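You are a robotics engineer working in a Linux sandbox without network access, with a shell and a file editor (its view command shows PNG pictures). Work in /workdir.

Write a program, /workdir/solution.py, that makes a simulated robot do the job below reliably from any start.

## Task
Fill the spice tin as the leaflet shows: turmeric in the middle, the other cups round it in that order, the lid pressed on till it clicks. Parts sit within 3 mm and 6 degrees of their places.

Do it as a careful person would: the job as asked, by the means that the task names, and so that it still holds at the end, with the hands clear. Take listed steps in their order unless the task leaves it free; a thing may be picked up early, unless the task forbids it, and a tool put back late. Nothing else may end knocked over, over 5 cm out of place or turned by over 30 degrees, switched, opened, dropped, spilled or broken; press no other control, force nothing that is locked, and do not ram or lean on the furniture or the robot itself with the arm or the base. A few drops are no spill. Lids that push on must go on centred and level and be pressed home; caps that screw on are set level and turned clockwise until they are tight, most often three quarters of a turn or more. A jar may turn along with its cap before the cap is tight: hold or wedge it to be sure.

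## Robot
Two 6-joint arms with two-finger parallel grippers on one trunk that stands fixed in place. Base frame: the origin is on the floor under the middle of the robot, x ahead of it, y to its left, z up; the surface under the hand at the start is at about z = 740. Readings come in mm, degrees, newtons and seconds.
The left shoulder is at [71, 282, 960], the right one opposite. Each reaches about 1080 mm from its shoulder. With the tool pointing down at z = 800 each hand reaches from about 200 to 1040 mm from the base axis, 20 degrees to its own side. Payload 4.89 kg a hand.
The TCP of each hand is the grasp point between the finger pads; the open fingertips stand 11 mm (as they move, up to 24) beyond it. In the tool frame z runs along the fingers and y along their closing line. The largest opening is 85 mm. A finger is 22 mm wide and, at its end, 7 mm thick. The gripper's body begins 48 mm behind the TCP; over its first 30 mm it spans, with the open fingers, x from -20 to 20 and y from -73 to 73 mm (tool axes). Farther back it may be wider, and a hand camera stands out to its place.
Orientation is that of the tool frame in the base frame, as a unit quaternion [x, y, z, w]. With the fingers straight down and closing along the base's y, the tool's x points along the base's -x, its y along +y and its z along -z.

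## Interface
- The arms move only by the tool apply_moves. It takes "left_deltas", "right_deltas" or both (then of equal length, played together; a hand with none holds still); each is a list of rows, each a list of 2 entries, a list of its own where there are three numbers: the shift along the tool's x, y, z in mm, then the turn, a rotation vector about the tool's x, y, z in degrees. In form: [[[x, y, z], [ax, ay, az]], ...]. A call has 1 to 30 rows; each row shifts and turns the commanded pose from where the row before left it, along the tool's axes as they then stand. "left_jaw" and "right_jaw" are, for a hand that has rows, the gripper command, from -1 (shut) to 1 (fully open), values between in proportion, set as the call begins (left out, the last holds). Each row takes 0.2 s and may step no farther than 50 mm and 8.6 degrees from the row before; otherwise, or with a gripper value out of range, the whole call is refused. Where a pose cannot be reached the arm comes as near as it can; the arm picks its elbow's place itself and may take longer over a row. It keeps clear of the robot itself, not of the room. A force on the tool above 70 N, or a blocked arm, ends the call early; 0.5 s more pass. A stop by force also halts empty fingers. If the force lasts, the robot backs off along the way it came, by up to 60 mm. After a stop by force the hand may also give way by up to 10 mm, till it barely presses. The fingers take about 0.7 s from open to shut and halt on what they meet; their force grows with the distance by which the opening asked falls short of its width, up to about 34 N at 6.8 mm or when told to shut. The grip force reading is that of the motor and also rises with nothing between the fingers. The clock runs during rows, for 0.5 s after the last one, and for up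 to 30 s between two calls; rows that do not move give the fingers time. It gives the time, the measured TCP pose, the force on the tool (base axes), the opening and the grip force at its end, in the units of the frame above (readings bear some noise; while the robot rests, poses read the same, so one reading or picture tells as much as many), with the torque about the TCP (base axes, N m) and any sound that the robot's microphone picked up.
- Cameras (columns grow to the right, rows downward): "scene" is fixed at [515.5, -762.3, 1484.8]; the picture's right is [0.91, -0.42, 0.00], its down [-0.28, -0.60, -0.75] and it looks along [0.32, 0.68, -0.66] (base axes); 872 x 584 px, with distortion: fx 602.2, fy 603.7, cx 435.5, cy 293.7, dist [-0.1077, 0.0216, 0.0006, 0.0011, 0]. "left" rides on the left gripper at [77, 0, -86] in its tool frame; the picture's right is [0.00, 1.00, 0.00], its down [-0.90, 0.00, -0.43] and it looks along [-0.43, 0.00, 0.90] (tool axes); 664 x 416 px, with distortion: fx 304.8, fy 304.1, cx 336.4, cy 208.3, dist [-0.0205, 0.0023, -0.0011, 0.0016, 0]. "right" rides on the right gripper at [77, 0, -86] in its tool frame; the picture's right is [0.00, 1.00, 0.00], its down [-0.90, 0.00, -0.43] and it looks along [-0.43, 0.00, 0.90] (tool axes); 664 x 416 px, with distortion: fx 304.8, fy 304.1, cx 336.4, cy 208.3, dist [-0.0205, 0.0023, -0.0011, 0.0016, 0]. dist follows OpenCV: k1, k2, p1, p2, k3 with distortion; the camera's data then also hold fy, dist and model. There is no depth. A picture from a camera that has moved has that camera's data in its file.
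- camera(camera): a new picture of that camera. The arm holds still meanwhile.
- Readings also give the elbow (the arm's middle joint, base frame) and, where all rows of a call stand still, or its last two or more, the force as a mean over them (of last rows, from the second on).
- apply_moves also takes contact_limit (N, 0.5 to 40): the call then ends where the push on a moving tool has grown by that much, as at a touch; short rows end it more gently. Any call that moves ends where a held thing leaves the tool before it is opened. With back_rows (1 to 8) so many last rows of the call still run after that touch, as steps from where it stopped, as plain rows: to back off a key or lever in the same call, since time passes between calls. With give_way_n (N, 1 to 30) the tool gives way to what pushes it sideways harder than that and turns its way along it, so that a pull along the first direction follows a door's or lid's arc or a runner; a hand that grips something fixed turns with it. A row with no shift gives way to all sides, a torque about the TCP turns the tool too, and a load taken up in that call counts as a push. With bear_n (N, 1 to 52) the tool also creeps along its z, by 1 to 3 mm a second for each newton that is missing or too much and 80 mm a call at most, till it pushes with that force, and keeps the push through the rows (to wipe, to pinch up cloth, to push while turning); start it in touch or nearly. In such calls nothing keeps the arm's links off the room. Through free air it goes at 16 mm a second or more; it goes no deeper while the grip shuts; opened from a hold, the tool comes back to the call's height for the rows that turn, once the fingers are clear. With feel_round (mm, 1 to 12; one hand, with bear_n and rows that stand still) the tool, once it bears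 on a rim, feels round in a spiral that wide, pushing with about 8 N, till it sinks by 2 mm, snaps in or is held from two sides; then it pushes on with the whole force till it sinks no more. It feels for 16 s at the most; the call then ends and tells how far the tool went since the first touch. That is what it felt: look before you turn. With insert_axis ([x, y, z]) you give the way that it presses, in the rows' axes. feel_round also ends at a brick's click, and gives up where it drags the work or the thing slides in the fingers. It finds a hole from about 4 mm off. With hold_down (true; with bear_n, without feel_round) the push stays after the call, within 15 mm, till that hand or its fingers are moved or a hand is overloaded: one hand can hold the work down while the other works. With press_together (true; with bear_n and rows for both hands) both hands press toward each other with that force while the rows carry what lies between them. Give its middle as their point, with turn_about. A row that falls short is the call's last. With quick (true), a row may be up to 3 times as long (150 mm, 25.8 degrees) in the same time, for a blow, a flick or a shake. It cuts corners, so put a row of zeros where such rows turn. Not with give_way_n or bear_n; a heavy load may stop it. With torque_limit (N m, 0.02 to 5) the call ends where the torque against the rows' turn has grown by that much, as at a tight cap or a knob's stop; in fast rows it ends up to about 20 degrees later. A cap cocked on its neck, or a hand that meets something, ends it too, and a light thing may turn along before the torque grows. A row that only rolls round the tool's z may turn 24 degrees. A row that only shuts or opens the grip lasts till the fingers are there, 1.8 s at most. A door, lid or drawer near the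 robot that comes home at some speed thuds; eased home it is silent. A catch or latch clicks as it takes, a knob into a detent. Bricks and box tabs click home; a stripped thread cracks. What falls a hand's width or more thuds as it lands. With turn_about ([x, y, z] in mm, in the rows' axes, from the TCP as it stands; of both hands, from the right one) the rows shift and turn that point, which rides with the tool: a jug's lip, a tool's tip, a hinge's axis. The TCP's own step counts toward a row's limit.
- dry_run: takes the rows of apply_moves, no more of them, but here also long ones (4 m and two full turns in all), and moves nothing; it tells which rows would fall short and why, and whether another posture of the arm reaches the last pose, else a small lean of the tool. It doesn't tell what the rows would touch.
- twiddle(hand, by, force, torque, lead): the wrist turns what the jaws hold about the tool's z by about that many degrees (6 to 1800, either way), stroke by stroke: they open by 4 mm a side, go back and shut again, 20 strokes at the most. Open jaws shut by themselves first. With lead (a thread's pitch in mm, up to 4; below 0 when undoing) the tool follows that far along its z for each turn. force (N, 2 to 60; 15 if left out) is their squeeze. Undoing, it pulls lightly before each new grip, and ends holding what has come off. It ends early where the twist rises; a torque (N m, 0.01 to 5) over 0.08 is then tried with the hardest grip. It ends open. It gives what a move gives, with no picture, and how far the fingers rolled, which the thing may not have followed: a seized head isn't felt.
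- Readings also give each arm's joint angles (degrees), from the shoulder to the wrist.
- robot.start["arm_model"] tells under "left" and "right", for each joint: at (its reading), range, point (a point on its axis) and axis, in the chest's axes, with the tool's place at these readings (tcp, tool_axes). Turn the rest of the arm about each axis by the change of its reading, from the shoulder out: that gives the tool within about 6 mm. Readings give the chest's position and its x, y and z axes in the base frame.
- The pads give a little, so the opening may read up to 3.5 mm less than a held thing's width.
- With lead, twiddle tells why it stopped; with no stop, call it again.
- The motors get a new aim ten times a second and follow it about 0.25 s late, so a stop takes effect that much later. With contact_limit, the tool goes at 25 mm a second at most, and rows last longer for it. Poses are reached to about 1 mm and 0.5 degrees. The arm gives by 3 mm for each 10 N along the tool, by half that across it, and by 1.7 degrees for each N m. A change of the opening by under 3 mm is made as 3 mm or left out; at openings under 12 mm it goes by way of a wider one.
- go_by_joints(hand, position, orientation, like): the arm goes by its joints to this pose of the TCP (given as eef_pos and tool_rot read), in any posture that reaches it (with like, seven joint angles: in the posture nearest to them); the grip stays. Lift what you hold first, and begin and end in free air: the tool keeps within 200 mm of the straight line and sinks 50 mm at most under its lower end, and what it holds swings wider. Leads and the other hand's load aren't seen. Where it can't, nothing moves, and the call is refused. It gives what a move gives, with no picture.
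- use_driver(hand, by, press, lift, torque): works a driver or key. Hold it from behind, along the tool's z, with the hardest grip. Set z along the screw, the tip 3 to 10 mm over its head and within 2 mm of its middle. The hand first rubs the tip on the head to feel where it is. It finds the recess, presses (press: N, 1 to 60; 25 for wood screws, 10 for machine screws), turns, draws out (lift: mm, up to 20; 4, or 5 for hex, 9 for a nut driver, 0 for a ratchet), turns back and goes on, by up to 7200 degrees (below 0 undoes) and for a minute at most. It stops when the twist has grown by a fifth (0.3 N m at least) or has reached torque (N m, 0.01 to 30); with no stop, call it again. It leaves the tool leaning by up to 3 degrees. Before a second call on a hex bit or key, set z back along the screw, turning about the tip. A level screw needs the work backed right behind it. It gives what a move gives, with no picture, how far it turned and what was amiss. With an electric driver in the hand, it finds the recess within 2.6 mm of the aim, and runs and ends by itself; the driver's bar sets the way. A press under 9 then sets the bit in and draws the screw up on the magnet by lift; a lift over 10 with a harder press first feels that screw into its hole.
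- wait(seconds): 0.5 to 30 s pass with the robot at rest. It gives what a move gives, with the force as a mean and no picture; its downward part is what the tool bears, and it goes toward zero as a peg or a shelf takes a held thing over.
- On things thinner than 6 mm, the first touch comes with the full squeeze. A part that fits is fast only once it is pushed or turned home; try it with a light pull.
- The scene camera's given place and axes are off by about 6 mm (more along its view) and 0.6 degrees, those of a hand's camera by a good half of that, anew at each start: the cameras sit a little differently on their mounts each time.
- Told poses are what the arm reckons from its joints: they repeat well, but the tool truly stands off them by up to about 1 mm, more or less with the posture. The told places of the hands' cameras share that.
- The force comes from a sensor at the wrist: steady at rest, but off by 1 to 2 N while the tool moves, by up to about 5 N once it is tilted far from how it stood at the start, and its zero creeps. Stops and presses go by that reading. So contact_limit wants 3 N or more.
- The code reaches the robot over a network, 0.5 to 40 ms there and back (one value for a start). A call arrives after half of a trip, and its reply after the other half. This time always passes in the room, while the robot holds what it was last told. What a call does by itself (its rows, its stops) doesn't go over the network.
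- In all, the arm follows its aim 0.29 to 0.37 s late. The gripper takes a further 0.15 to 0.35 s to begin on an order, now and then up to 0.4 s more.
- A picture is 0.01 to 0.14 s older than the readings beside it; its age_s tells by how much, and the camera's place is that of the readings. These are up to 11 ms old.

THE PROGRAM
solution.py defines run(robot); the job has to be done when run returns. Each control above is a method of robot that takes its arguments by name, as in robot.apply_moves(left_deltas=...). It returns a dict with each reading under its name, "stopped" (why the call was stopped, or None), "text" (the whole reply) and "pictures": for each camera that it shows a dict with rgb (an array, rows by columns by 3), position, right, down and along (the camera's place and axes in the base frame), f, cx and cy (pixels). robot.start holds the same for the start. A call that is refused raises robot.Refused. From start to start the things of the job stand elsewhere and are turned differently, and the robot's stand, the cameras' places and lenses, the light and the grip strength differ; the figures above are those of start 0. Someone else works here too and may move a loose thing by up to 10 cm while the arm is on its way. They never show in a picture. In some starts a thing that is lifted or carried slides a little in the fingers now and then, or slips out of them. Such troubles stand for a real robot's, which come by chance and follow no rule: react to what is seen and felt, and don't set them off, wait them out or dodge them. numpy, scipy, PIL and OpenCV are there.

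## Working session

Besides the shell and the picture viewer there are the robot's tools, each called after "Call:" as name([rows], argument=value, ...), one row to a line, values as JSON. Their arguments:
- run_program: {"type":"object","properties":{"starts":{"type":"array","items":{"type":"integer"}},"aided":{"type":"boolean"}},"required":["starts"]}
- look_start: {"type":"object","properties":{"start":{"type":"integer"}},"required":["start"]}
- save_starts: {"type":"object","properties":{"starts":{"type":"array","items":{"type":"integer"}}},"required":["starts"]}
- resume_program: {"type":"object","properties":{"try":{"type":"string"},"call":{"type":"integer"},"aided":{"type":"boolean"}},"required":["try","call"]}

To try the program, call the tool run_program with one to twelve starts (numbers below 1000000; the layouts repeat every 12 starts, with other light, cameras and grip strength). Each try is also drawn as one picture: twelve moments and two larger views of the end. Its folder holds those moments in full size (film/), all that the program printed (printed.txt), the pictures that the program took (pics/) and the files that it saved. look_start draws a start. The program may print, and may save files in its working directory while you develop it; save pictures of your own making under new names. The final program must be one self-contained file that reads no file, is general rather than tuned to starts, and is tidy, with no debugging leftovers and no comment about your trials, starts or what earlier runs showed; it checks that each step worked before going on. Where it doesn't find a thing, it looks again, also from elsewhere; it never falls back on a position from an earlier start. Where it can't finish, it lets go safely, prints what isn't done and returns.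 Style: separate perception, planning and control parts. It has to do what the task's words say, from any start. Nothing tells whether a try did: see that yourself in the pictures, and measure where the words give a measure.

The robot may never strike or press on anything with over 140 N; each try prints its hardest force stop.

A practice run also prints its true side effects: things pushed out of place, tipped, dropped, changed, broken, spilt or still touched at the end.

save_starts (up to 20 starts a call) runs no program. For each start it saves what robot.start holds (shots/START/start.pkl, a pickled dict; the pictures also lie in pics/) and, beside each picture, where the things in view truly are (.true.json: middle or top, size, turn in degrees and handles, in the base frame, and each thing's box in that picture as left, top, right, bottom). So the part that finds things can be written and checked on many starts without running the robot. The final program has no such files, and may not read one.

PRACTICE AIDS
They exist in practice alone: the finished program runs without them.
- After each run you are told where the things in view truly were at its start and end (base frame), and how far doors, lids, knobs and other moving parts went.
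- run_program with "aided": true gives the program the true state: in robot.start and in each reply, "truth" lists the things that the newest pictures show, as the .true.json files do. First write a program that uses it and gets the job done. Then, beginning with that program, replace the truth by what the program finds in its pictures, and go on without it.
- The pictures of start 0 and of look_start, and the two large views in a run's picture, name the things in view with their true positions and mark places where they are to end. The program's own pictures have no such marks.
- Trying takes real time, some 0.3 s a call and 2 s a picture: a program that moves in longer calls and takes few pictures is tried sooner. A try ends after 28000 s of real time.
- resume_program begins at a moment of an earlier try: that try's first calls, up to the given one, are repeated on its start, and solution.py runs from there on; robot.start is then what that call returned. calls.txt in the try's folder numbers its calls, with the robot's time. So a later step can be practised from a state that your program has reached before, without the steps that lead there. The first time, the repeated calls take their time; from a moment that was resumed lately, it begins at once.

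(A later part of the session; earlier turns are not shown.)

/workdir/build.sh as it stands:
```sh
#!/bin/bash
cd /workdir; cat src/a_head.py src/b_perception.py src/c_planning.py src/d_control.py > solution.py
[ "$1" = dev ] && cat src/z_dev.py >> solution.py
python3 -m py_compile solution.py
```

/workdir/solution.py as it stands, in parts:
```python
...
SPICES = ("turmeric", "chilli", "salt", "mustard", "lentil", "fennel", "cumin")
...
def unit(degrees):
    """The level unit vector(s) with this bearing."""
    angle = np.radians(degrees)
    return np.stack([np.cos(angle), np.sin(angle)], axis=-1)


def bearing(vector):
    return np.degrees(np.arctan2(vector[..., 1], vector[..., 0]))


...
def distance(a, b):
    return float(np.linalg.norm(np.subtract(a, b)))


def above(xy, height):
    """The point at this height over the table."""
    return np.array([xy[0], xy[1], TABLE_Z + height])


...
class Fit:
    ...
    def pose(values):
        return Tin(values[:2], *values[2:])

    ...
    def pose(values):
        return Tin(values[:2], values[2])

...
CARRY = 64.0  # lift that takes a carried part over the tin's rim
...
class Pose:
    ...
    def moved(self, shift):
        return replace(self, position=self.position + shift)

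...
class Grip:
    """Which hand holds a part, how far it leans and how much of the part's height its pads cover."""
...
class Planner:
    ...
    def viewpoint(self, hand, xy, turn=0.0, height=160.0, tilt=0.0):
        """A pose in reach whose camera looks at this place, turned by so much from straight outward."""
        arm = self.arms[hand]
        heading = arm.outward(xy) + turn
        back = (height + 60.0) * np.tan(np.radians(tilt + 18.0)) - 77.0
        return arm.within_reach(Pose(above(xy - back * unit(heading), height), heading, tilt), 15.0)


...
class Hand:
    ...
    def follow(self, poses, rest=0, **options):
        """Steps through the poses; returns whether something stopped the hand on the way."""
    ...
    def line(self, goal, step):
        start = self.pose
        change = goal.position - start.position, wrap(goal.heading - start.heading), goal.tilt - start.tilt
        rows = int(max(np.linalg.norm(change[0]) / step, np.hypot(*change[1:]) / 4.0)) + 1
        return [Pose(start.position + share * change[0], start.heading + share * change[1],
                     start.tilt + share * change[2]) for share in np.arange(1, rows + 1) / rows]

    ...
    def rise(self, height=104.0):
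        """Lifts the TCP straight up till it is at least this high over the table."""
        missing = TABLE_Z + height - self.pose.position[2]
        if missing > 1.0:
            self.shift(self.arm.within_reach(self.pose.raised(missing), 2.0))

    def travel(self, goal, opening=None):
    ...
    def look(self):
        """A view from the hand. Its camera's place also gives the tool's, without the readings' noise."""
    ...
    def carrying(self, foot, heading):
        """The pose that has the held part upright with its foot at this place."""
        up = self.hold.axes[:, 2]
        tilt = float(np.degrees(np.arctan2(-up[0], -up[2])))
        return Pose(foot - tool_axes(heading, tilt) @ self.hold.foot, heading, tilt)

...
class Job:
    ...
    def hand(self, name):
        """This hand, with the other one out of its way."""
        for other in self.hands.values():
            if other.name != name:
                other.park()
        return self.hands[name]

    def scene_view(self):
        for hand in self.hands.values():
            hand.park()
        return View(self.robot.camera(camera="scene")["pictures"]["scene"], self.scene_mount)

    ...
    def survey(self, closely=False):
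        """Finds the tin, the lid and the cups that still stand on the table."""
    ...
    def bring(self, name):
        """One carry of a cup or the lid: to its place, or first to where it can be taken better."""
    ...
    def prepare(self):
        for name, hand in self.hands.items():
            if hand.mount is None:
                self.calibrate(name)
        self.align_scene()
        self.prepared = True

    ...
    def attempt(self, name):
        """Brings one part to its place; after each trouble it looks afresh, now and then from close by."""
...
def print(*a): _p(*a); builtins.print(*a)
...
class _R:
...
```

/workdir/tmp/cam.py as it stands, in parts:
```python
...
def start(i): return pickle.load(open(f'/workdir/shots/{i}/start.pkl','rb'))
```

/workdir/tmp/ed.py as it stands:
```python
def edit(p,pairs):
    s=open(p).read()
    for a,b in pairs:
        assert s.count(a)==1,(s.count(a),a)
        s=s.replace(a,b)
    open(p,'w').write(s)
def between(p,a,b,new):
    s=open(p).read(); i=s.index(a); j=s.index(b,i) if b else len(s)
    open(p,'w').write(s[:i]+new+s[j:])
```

```bash
cd /workdir
cat > tmp/x_drop.py <<'EOF'

# ---- experiment: let a cup and the lid go over the tin ----
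def views_round(job,xy):
    name=min(job.hands,key=lambda n:distance(job.hands[n].arm.base[:2],xy)); hand=job.hand(name)
    for turn,h in ((75,140),(0,170),(-75,140)):
        hand.travel(job.planner.viewpoint(name,xy,turn,h,15.0),85.0); hand.look()
def run(robot):
    robot=_R(robot)
    job=Job(robot); rng=np.random.default_rng(int(robot.start['pictures']['scene']['rgb'].sum()))
    while not job.prepared:
        try: job.survey(); job.prepare()
        except Trouble: pass
    k=rng.choice([0,1,2,2,3,4,5,6])
    for name in SPICES[:k]: job.attempt(name)
    def drop(hand,spice,transfer=None):
        lid=transfer is None
        tin=job.world.tin.xy; d=hand.pose.position[:2]-tin; r=rng.uniform(30,195) if lid else rng.uniform(20,122)
        u=unit(bearing(d)+rng.uniform(-15,15)); xy=tin+r*u
        hand.travel(hand.carrying(above(xy+50*u,CARRY),hand.pose.heading))
        hand.part=None
        hand.follow(hand.line(hand.pose.moved(np.append(-100*u,0)),26.),rest=2,**{hand.name+'_jaw':75/42.5-1})
        hand.rise(150.0); views_round(job,hand.pose.position[:2])
        t=_ST['truth']['spice tin lid' if lid else spice+' cup']; builtins.print('DROP',lid,'k',k,'r',round(r),'->',round(distance(t['centre'][:2],tin)),t['centre'][2],t['tilt'])
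        raise StopIteration
    job.seat_cup=drop; job.close_lid=drop
    job.survey()
    for name in (SPICES[k],'lid'):
        try: job.bring(name)
        except (StopIteration,Trouble) as e: builtins.print(e,end='')
    job.scene_view()
    pickle.dump(_LOG,open('log.pkl','wb'))
EOF
./build.sh dev && cat tmp/x_drop.py >> solution.py
```

```text
(no output)
```

Call:
run_program(starts=[141,142,143,144,145,146,147,148,149,150,151,152], aided=true)

```text
start 141: the program ran to its end; ended at 286 s after 142 calls; force stops 0; side effects: none; picture: runs/013_start141/film.png
truly, at the start (base frame, mm): spice tin middle [661.0, 106.0, 764.0], turned -161.0 degrees; turmeric cup middle [884.0, 322.0, 759.0], turned -120.0 degrees; chilli cup middle [977.0, 385.0, 759.0], turned 158.0 degrees; salt cup middle [780.0, 364.0, 759.0], turned -29.0 degrees; mustard cup middle [848.0, 181.0, 759.0], turned 12.0 degrees; lentil cup middle [619.0, 276.0, 759.0], turned 75.0 degrees; fennel cup middle [1010.0, 113.0, 759.0], turned 8.0 degrees; cumin cup middle [951.0, 197.0, 759.0], turned 13.0 degrees; spice tin lid middle [802.0, -265.0, 757.0], turned 158.0 degrees
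truly, at the end (base frame, mm): spice tin middle [661.0, 106.0, 764.0], turned -161.0 degrees; turmeric cup middle [661.0, 105.0, 764.0], turned -140.0 degrees; chilli cup middle [719.0, 95.0, 764.0], turned 134.0 degrees; salt cup middle [680.0, 49.0, 764.0], turned -117.0 degrees; mustard cup middle [621.0, 61.0, 764.0], turned -120.0 degrees; lentil cup middle [642.0, 162.0, 775.0], turned 43.0 degrees; fennel cup middle [1010.0, 113.0, 759.0], turned 8.0 degrees; cumin cup middle [951.0, 197.0, 759.0], turned 13.0 degrees; spice tin lid middle [717.0, -7.0, 787.0], turned 155.0 degrees
DROP False k 4 r 20 -> 59 775.0 86
DROP True k 4 r 108 -> 126 787.0 17

start 142: the program ran to its end; ended at 166 s after 77 calls; force stops 0; side effects: none; picture: runs/013_start142/film.png
truly, at the start (base frame, mm): spice tin middle [839.0, 113.0, 764.0], turned -89.0 degrees; turmeric cup middle [741.0, 363.0, 759.0], turned 31.0 degrees; chilli cup middle [577.0, 144.0, 759.0], turned -92.0 degrees; salt cup middle [835.0, 394.0, 759.0], turned -3.0 degrees; mustard cup middle [1024.0, 441.0, 759.0], turned -102.0 degrees; lentil cup middle [1057.0, 365.0, 759.0], turned -5.0 degrees; fennel cup middle [941.0, 398.0, 759.0], turned 36.0 degrees; cumin cup middle [910.0, 288.0, 759.0], turned -97.0 degrees; spice tin lid middle [850.0, -176.0, 757.0], turned 144.0 degrees
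truly, at the end (base frame, mm): spice tin middle [839.0, 113.0, 764.0], turned -89.0 degrees; turmeric cup middle [839.0, 112.0, 764.0], turned 11.0 degrees; chilli cup middle [779.0, 111.0, 764.0], turned -107.0 degrees; salt cup middle [835.0, 394.0, 759.0], turned -3.0 degrees; mustard cup middle [1024.0, 441.0, 759.0], turned -102.0 degrees; lentil cup middle [1057.0, 365.0, 759.0], turned -5.0 degrees; fennel cup middle [941.0, 398.0, 759.0], turned 36.0 degrees; cumin cup middle [910.0, 288.0, 759.0], turned -97.0 degrees; spice tin lid middle [810.0, -57.0, 783.0], turned 145.0 degrees
DROP False k 1 r 21 -> 60 764.0 0
DROP True k 1 r 140 -> 172 783.0 15

start 143: the program ran to its end; ended at 259 s after 130 calls; force stops 0; side effects: none; picture: runs/013_start143/film.png
truly, at the start (base frame, mm): spice tin middle [754.0, -51.0, 764.0], turned -86.0 degrees; turmeric cup middle [807.0, 188.0, 759.0], turned -89.0 degrees; chilli cup middle [629.0, 264.0, 759.0], turned -45.0 degrees; salt cup middle [953.0, 330.0, 759.0], turned 150.0 degrees; mustard cup middle [738.0, 293.0, 759.0], turned -113.0 degrees; lentil cup middle [980.0, 221.0, 759.0], turned -13.0 degrees; fennel cup middle [695.0, 151.0, 759.0], turned 125.0 degrees; cumin cup middle [944.0, 59.0, 759.0], turned 111.0 degrees; spice tin lid middle [851.0, -307.0, 757.0], turned 69.0 degrees
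truly, at the end (base frame, mm): spice tin middle [819.0, -103.0, 764.0], turned -86.0 degrees; turmeric cup middle [818.0, -103.0, 764.0], turned -109.0 degrees; chilli cup middle [878.0, -99.0, 764.0], turned -73.0 degrees; salt cup middle [852.0, -152.0, 764.0], turned 77.0 degrees; mustard cup middle [785.0, 18.0, 768.0], turned -123.0 degrees; lentil cup middle [980.0, 221.0, 759.0], turned -13.0 degrees; fennel cup middle [695.0, 151.0, 759.0], turned 125.0 degrees; cumin cup middle [944.0, 59.0, 759.0], turned 111.0 degrees; spice tin lid middle [819.0, -291.0, 782.0], turned 68.0 degrees
DROP False k 3 r 67 -> 125 768.0 44
DROP True k 3 r 163 -> 189 782.0 14

start 144: the program ran to its end; ended at 305 s after 150 calls; force stops 0; side effects: none; picture: runs/013_start144/film.png
truly, at the start (base frame, mm): spice tin middle [898.0, -80.0, 764.0], turned -90.0 degrees; turmeric cup middle [613.0, 19.0, 759.0], turned 104.0 degrees; chilli cup middle [1081.0, 190.0, 759.0], turned 128.0 degrees; salt cup middle [822.0, 225.0, 759.0], turned -125.0 degrees; mustard cup middle [757.0, 300.0, 759.0], turned 177.0 degrees; lentil cup middle [742.0, -92.0, 759.0], turned 175.0 degrees; fennel cup middle [905.0, 185.0, 759.0], turned -44.0 degrees; cumin cup middle [728.0, 231.0, 759.0], turned 5.0 degrees; spice tin lid middle [726.0, -352.0, 757.0], turned 107.0 degrees
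truly, at the end (base frame, mm): spice tin middle [898.0, -80.0, 764.0], turned -90.0 degrees; turmeric cup middle [898.0, -80.0, 764.0], turned 88.0 degrees; chilli cup middle [957.0, -80.0, 764.0], turned 166.0 degrees; salt cup middle [928.0, -132.0, 764.0], turned -94.0 degrees; mustard cup middle [868.0, -132.0, 764.0], turned 168.0 degrees; lentil cup middle [838.0, -80.0, 764.0], turned -36.0 degrees; fennel cup middle [937.0, 36.0, 759.0], turned 21.0 degrees; cumin cup middle [728.0, 231.0, 759.0], turned 5.0 degrees; spice tin lid middle [726.0, -355.0, 757.0], turned 108.0 degrees
the left hand fell short of its goalthe lid has left the fingers

start 145: the program ran to its end; ended at 200 s after 98 calls; force stops 0; side effects: none; picture: runs/013_start145/film.png
truly, at the start (base frame, mm): spice tin middle [801.0, 5.0, 764.0], turned -88.0 degrees; turmeric cup middle [691.0, 251.0, 759.0], turned -127.0 degrees; chilli cup middle [1008.0, -78.0, 759.0], turned -99.0 degrees; salt cup middle [792.0, 313.0, 759.0], turned 48.0 degrees; mustard cup middle [954.0, 308.0, 759.0], turned 172.0 degrees; lentil cup middle [950.0, 117.0, 759.0], turned -64.0 degrees; fennel cup middle [849.0, 400.0, 759.0], turned -162.0 degrees; cumin cup middle [775.0, 157.0, 759.0], turned 166.0 degrees; spice tin lid middle [907.0, -331.0, 757.0], turned -75.0 degrees
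truly, at the end (base frame, mm): spice tin middle [801.0, 5.0, 764.0], turned -88.0 degrees; turmeric cup middle [801.0, 4.0, 764.0], turned -143.0 degrees; chilli cup middle [861.0, 8.0, 764.0], turned -147.0 degrees; salt cup middle [801.0, 62.0, 779.0], turned 46.0 degrees; mustard cup middle [954.0, 308.0, 759.0], turned 172.0 degrees; lentil cup middle [950.0, 117.0, 759.0], turned -64.0 degrees; fennel cup middle [849.0, 400.0, 759.0], turned -162.0 degrees; cumin cup middle [775.0, 157.0, 759.0], turned 166.0 degrees; spice tin lid middle [842.0, -135.0, 785.0], turned -75.0 degrees
DROP False k 2 r 59 -> 58 779.0 0
DROP True k 2 r 98 -> 145 785.0 16

start 146: the program ran to its end; ended at 198 s after 98 calls; force stops 0; side effects: none; picture: runs/013_start146/film.png
truly, at the start (base frame, mm): spice tin middle [790.0, -45.0, 764.0], turned 178.0 degrees; turmeric cup middle [723.0, 122.0, 759.0], turned 168.0 degrees; chilli cup middle [850.0, 406.0, 759.0], turned 151.0 degrees; salt cup middle [924.0, 293.0, 759.0], turned -58.0 degrees; mustard cup middle [878.0, 174.0, 759.0], turned -28.0 degrees; lentil cup middle [1017.0, -18.0, 759.0], turned -173.0 degrees; fennel cup middle [1050.0, 94.0, 759.0], turned -62.0 degrees; cumin cup middle [770.0, 250.0, 759.0], turned -116.0 degrees; spice tin lid middle [761.0, -315.0, 757.0], turned 46.0 degrees
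truly, at the end (base frame, mm): spice tin middle [790.0, -45.0, 764.0], turned 178.0 degrees; turmeric cup middle [790.0, -46.0, 764.0], turned 157.0 degrees; chilli cup middle [843.0, -18.0, 764.0], turned 155.0 degrees; salt cup middle [921.0, 125.0, 759.0], turned -19.0 degrees; mustard cup middle [878.0, 174.0, 759.0], turned -28.0 degrees; lentil cup middle [1017.0, -18.0, 759.0], turned -173.0 degrees; fennel cup middle [1050.0, 94.0, 759.0], turned -62.0 degrees; cumin cup middle [770.0, 250.0, 759.0], turned -116.0 degrees; spice tin lid middle [741.0, -221.0, 782.0], turned 45.0 degrees
DROP False k 2 r 87 -> 215 759.0 180
DROP True k 2 r 159 -> 182 782.0 15

start 147: the program ran to its end; ended at 204 s after 101 calls; force stops 0; side effects: none; picture: runs/013_start147/film.png
truly, at the start (base frame, mm): spice tin middle [855.0, -62.0, 764.0], turned -88.0 degrees; turmeric cup middle [708.0, 219.0, 759.0], turned 180.0 degrees; chilli cup middle [997.0, 83.0, 759.0], turned -4.0 degrees; salt cup middle [807.0, 375.0, 759.0], turned -40.0 degrees; mustard cup middle [950.0, 316.0, 759.0], turned 54.0 degrees; lentil cup middle [803.0, 85.0, 759.0], turned 71.0 degrees; fennel cup middle [807.0, 172.0, 759.0], turned -62.0 degrees; cumin cup middle [888.0, 123.0, 759.0], turned -120.0 degrees; spice tin lid middle [794.0, -371.0, 757.0], turned -30.0 degrees
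truly, at the end (base frame, mm): spice tin middle [855.0, -62.0, 764.0], turned -88.0 degrees; turmeric cup middle [855.0, -62.0, 764.0], turned 160.0 degrees; chilli cup middle [916.0, -61.0, 764.0], turned -4.0 degrees; salt cup middle [883.0, -9.0, 773.0], turned -113.0 degrees; mustard cup middle [950.0, 316.0, 759.0], turned 54.0 degrees; lentil cup middle [803.0, 85.0, 759.0], turned 71.0 degrees; fennel cup middle [807.0, 172.0, 759.0], turned -62.0 degrees; cumin cup middle [888.0, 123.0, 759.0], turned -120.0 degrees; spice tin lid middle [791.0, -265.0, 757.0], turned -30.0 degrees
DROP False k 2 r 42 -> 60 773.0 55
DROP True k 2 r 176 -> 213 757.0 0

start 148: the program ran to its end; ended at 210 s after 109 calls; force stops 0; side effects: none; picture: runs/013_start148/film.png
truly, at the start (base frame, mm): spice tin middle [858.0, 84.0, 764.0], turned -98.0 degrees; turmeric cup middle [656.0, 93.0, 759.0], turned -173.0 degrees; chilli cup middle [655.0, 304.0, 759.0], turned 60.0 degrees; salt cup middle [909.0, 276.0, 759.0], turned -31.0 degrees; mustard cup middle [801.0, 318.0, 759.0], turned 88.0 degrees; lentil cup middle [1020.0, 324.0, 759.0], turned -20.0 degrees; fennel cup middle [880.0, 417.0, 759.0], turned -122.0 degrees; cumin cup middle [628.0, 199.0, 759.0], turned 107.0 degrees; spice tin lid middle [886.0, -224.0, 757.0], turned -117.0 degrees
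truly, at the end (base frame, mm): spice tin middle [858.0, 84.0, 764.0], turned -98.0 degrees; turmeric cup middle [859.0, 84.0, 764.0], turned -169.0 degrees; chilli cup middle [917.0, 76.0, 764.0], turned 44.0 degrees; salt cup middle [881.0, 29.0, 764.0], turned -111.0 degrees; mustard cup middle [836.0, 203.0, 759.0], turned 86.0 degrees; lentil cup middle [1020.0, 324.0, 759.0], turned -20.0 degrees; fennel cup middle [880.0, 417.0, 759.0], turned -122.0 degrees; cumin cup middle [628.0, 199.0, 759.0], turned 107.0 degrees; spice tin lid middle [886.0, -224.0, 757.0], turned -117.0 degrees
DROP False k 3 r 102 -> 121 759.0 0
the lid has left the fingers

start 149: the program ran to its end; ended at 344 s after 182 calls; force stops 0; side effects: none; picture: runs/013_start149/film.png
truly, at the start (base frame, mm): spice tin middle [774.0, 4.0, 764.0], turned -89.0 degrees; turmeric cup middle [661.0, 231.0, 759.0], turned 142.0 degrees; chilli cup middle [925.0, -88.0, 759.0], turned -101.0 degrees; salt cup middle [965.0, 149.0, 759.0], turned 55.0 degrees; mustard cup middle [771.0, 166.0, 759.0], turned -109.0 degrees; lentil cup middle [644.0, 341.0, 759.0], turned 76.0 degrees; fennel cup middle [863.0, 264.0, 759.0], turned -59.0 degrees; cumin cup middle [873.0, 449.0, 759.0], turned -167.0 degrees; spice tin lid middle [710.0, -308.0, 757.0], turned 178.0 degrees
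truly, at the end (base frame, mm): spice tin middle [774.0, 4.0, 764.0], turned -89.0 degrees; turmeric cup middle [774.0, 4.0, 764.0], turned 126.0 degrees; chilli cup middle [833.0, 5.0, 764.0], turned -93.0 degrees; salt cup middle [804.0, -48.0, 764.0], turned -9.0 degrees; mustard cup middle [744.0, -49.0, 764.0], turned 151.0 degrees; lentil cup middle [714.0, 3.0, 764.0], turned -116.0 degrees; fennel cup middle [744.0, 56.0, 764.0], turned 45.0 degrees; cumin cup middle [788.0, 132.0, 759.0], turned -165.0 degrees; spice tin lid middle [770.0, -170.0, 783.0], turned 178.0 degrees
DROP False k 6 r 98 -> 128 759.0 0
DROP True k 6 r 172 -> 175 783.0 15

start 150: the program ran to its end; ended at 171 s after 79 calls; force stops 0; side effects: none; picture: runs/013_start150/film.png
truly, at the start (base frame, mm): spice tin middle [835.0, 0.0, 764.0], turned -90.0 degrees; turmeric cup middle [812.0, 220.0, 759.0], turned -53.0 degrees; chilli cup middle [982.0, 23.0, 759.0], turned -14.0 degrees; salt cup middle [980.0, 186.0, 759.0], turned 53.0 degrees; mustard cup middle [673.0, -25.0, 759.0], turned 121.0 degrees; lentil cup middle [655.0, 79.0, 759.0], turned -128.0 degrees; fennel cup middle [927.0, 338.0, 759.0], turned -67.0 degrees; cumin cup middle [686.0, 225.0, 759.0], turned -85.0 degrees; spice tin lid middle [754.0, -251.0, 757.0], turned 11.0 degrees
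truly, at the end (base frame, mm): spice tin middle [806.0, -49.0, 764.0], turned -89.0 degrees; turmeric cup middle [806.0, -49.0, 764.0], turned -74.0 degrees; chilli cup middle [981.0, 24.0, 759.0], turned -10.0 degrees; salt cup middle [980.0, 186.0, 759.0], turned 53.0 degrees; mustard cup middle [673.0, -25.0, 759.0], turned 121.0 degrees; lentil cup middle [655.0, 79.0, 759.0], turned -128.0 degrees; fennel cup middle [927.0, 338.0, 759.0], turned -67.0 degrees; cumin cup middle [686.0, 225.0, 759.0], turned -85.0 degrees; spice tin lid middle [732.0, -183.0, 784.0], turned 11.0 degrees
the cup has left the fingersDROP True k 1 r 129 -> 155 784.0 16

start 151: the program ran to its end; ended at 146 s after 66 calls; force stops 0; side effects: none; picture: runs/013_start151/film.png
truly, at the start (base frame, mm): spice tin middle [874.0, 20.0, 764.0], turned -92.0 degrees; turmeric cup middle [929.0, 198.0, 759.0], turned -135.0 degrees; chilli cup middle [715.0, 372.0, 759.0], turned -172.0 degrees; salt cup middle [1004.0, 356.0, 759.0], turned 42.0 degrees; mustard cup middle [768.0, 274.0, 759.0], turned -14.0 degrees; lentil cup middle [922.0, 298.0, 759.0], turned 154.0 degrees; fennel cup middle [844.0, 295.0, 759.0], turned 112.0 degrees; cumin cup middle [1022.0, -43.0, 759.0], turned -69.0 degrees; spice tin lid middle [904.0, -273.0, 757.0], turned -120.0 degrees
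truly, at the end (base frame, mm): spice tin middle [874.0, 20.0, 764.0], turned -92.0 degrees; turmeric cup middle [875.0, 20.0, 764.0], turned -147.0 degrees; chilli cup middle [773.0, 383.0, 759.0], turned -180.0 degrees; salt cup middle [1004.0, 356.0, 759.0], turned 42.0 degrees; mustard cup middle [768.0, 274.0, 759.0], turned -14.0 degrees; lentil cup middle [922.0, 298.0, 759.0], turned 154.0 degrees; fennel cup middle [844.0, 295.0, 759.0], turned 112.0 degrees; cumin cup middle [1022.0, -43.0, 759.0], turned -69.0 degrees; spice tin lid middle [873.0, -38.0, 801.0], turned -120.0 degrees
the fingers didn't close on the chilliDROP True k 1 r 30 -> 59 801.0 8

start 152: the program ran to its end; ended at 120 s after 55 calls; force stops 0; side effects: none; picture: runs/013_start152/film.png
truly, at the start (base frame, mm): spice tin middle [868.0, -38.0, 764.0], turned -72.0 degrees; turmeric cup middle [648.0, 181.0, 759.0], turned 140.0 degrees; chilli cup middle [699.0, 367.0, 759.0], turned 3.0 degrees; salt cup middle [938.0, 290.0, 759.0], turned -25.0 degrees; mustard cup middle [694.0, 55.0, 759.0], turned 45.0 degrees; lentil cup middle [753.0, 254.0, 759.0], turned -5.0 degrees; fennel cup middle [966.0, 396.0, 759.0], turned 2.0 degrees; cumin cup middle [738.0, 179.0, 759.0], turned 23.0 degrees; spice tin lid middle [773.0, -356.0, 757.0], turned 140.0 degrees
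truly, at the end (base frame, mm): spice tin middle [868.0, -38.0, 764.0], turned -72.0 degrees; turmeric cup middle [742.0, 51.0, 764.0], turned 56.0 degrees; chilli cup middle [699.0, 367.0, 759.0], turned 3.0 degrees; salt cup middle [938.0, 290.0, 759.0], turned -25.0 degrees; mustard cup middle [694.0, 56.0, 759.0], turned 45.0 degrees; lentil cup middle [753.0, 254.0, 759.0], turned -5.0 degrees; fennel cup middle [966.0, 396.0, 759.0], turned 2.0 degrees; cumin cup middle [738.0, 179.0, 759.0], turned 23.0 degrees; spice tin lid middle [827.0, -162.0, 786.0], turned 140.0 degrees
DROP False k 0 r 74 -> 155 764.0 90
DROP True k 0 r 87 -> 130 786.0 17
```

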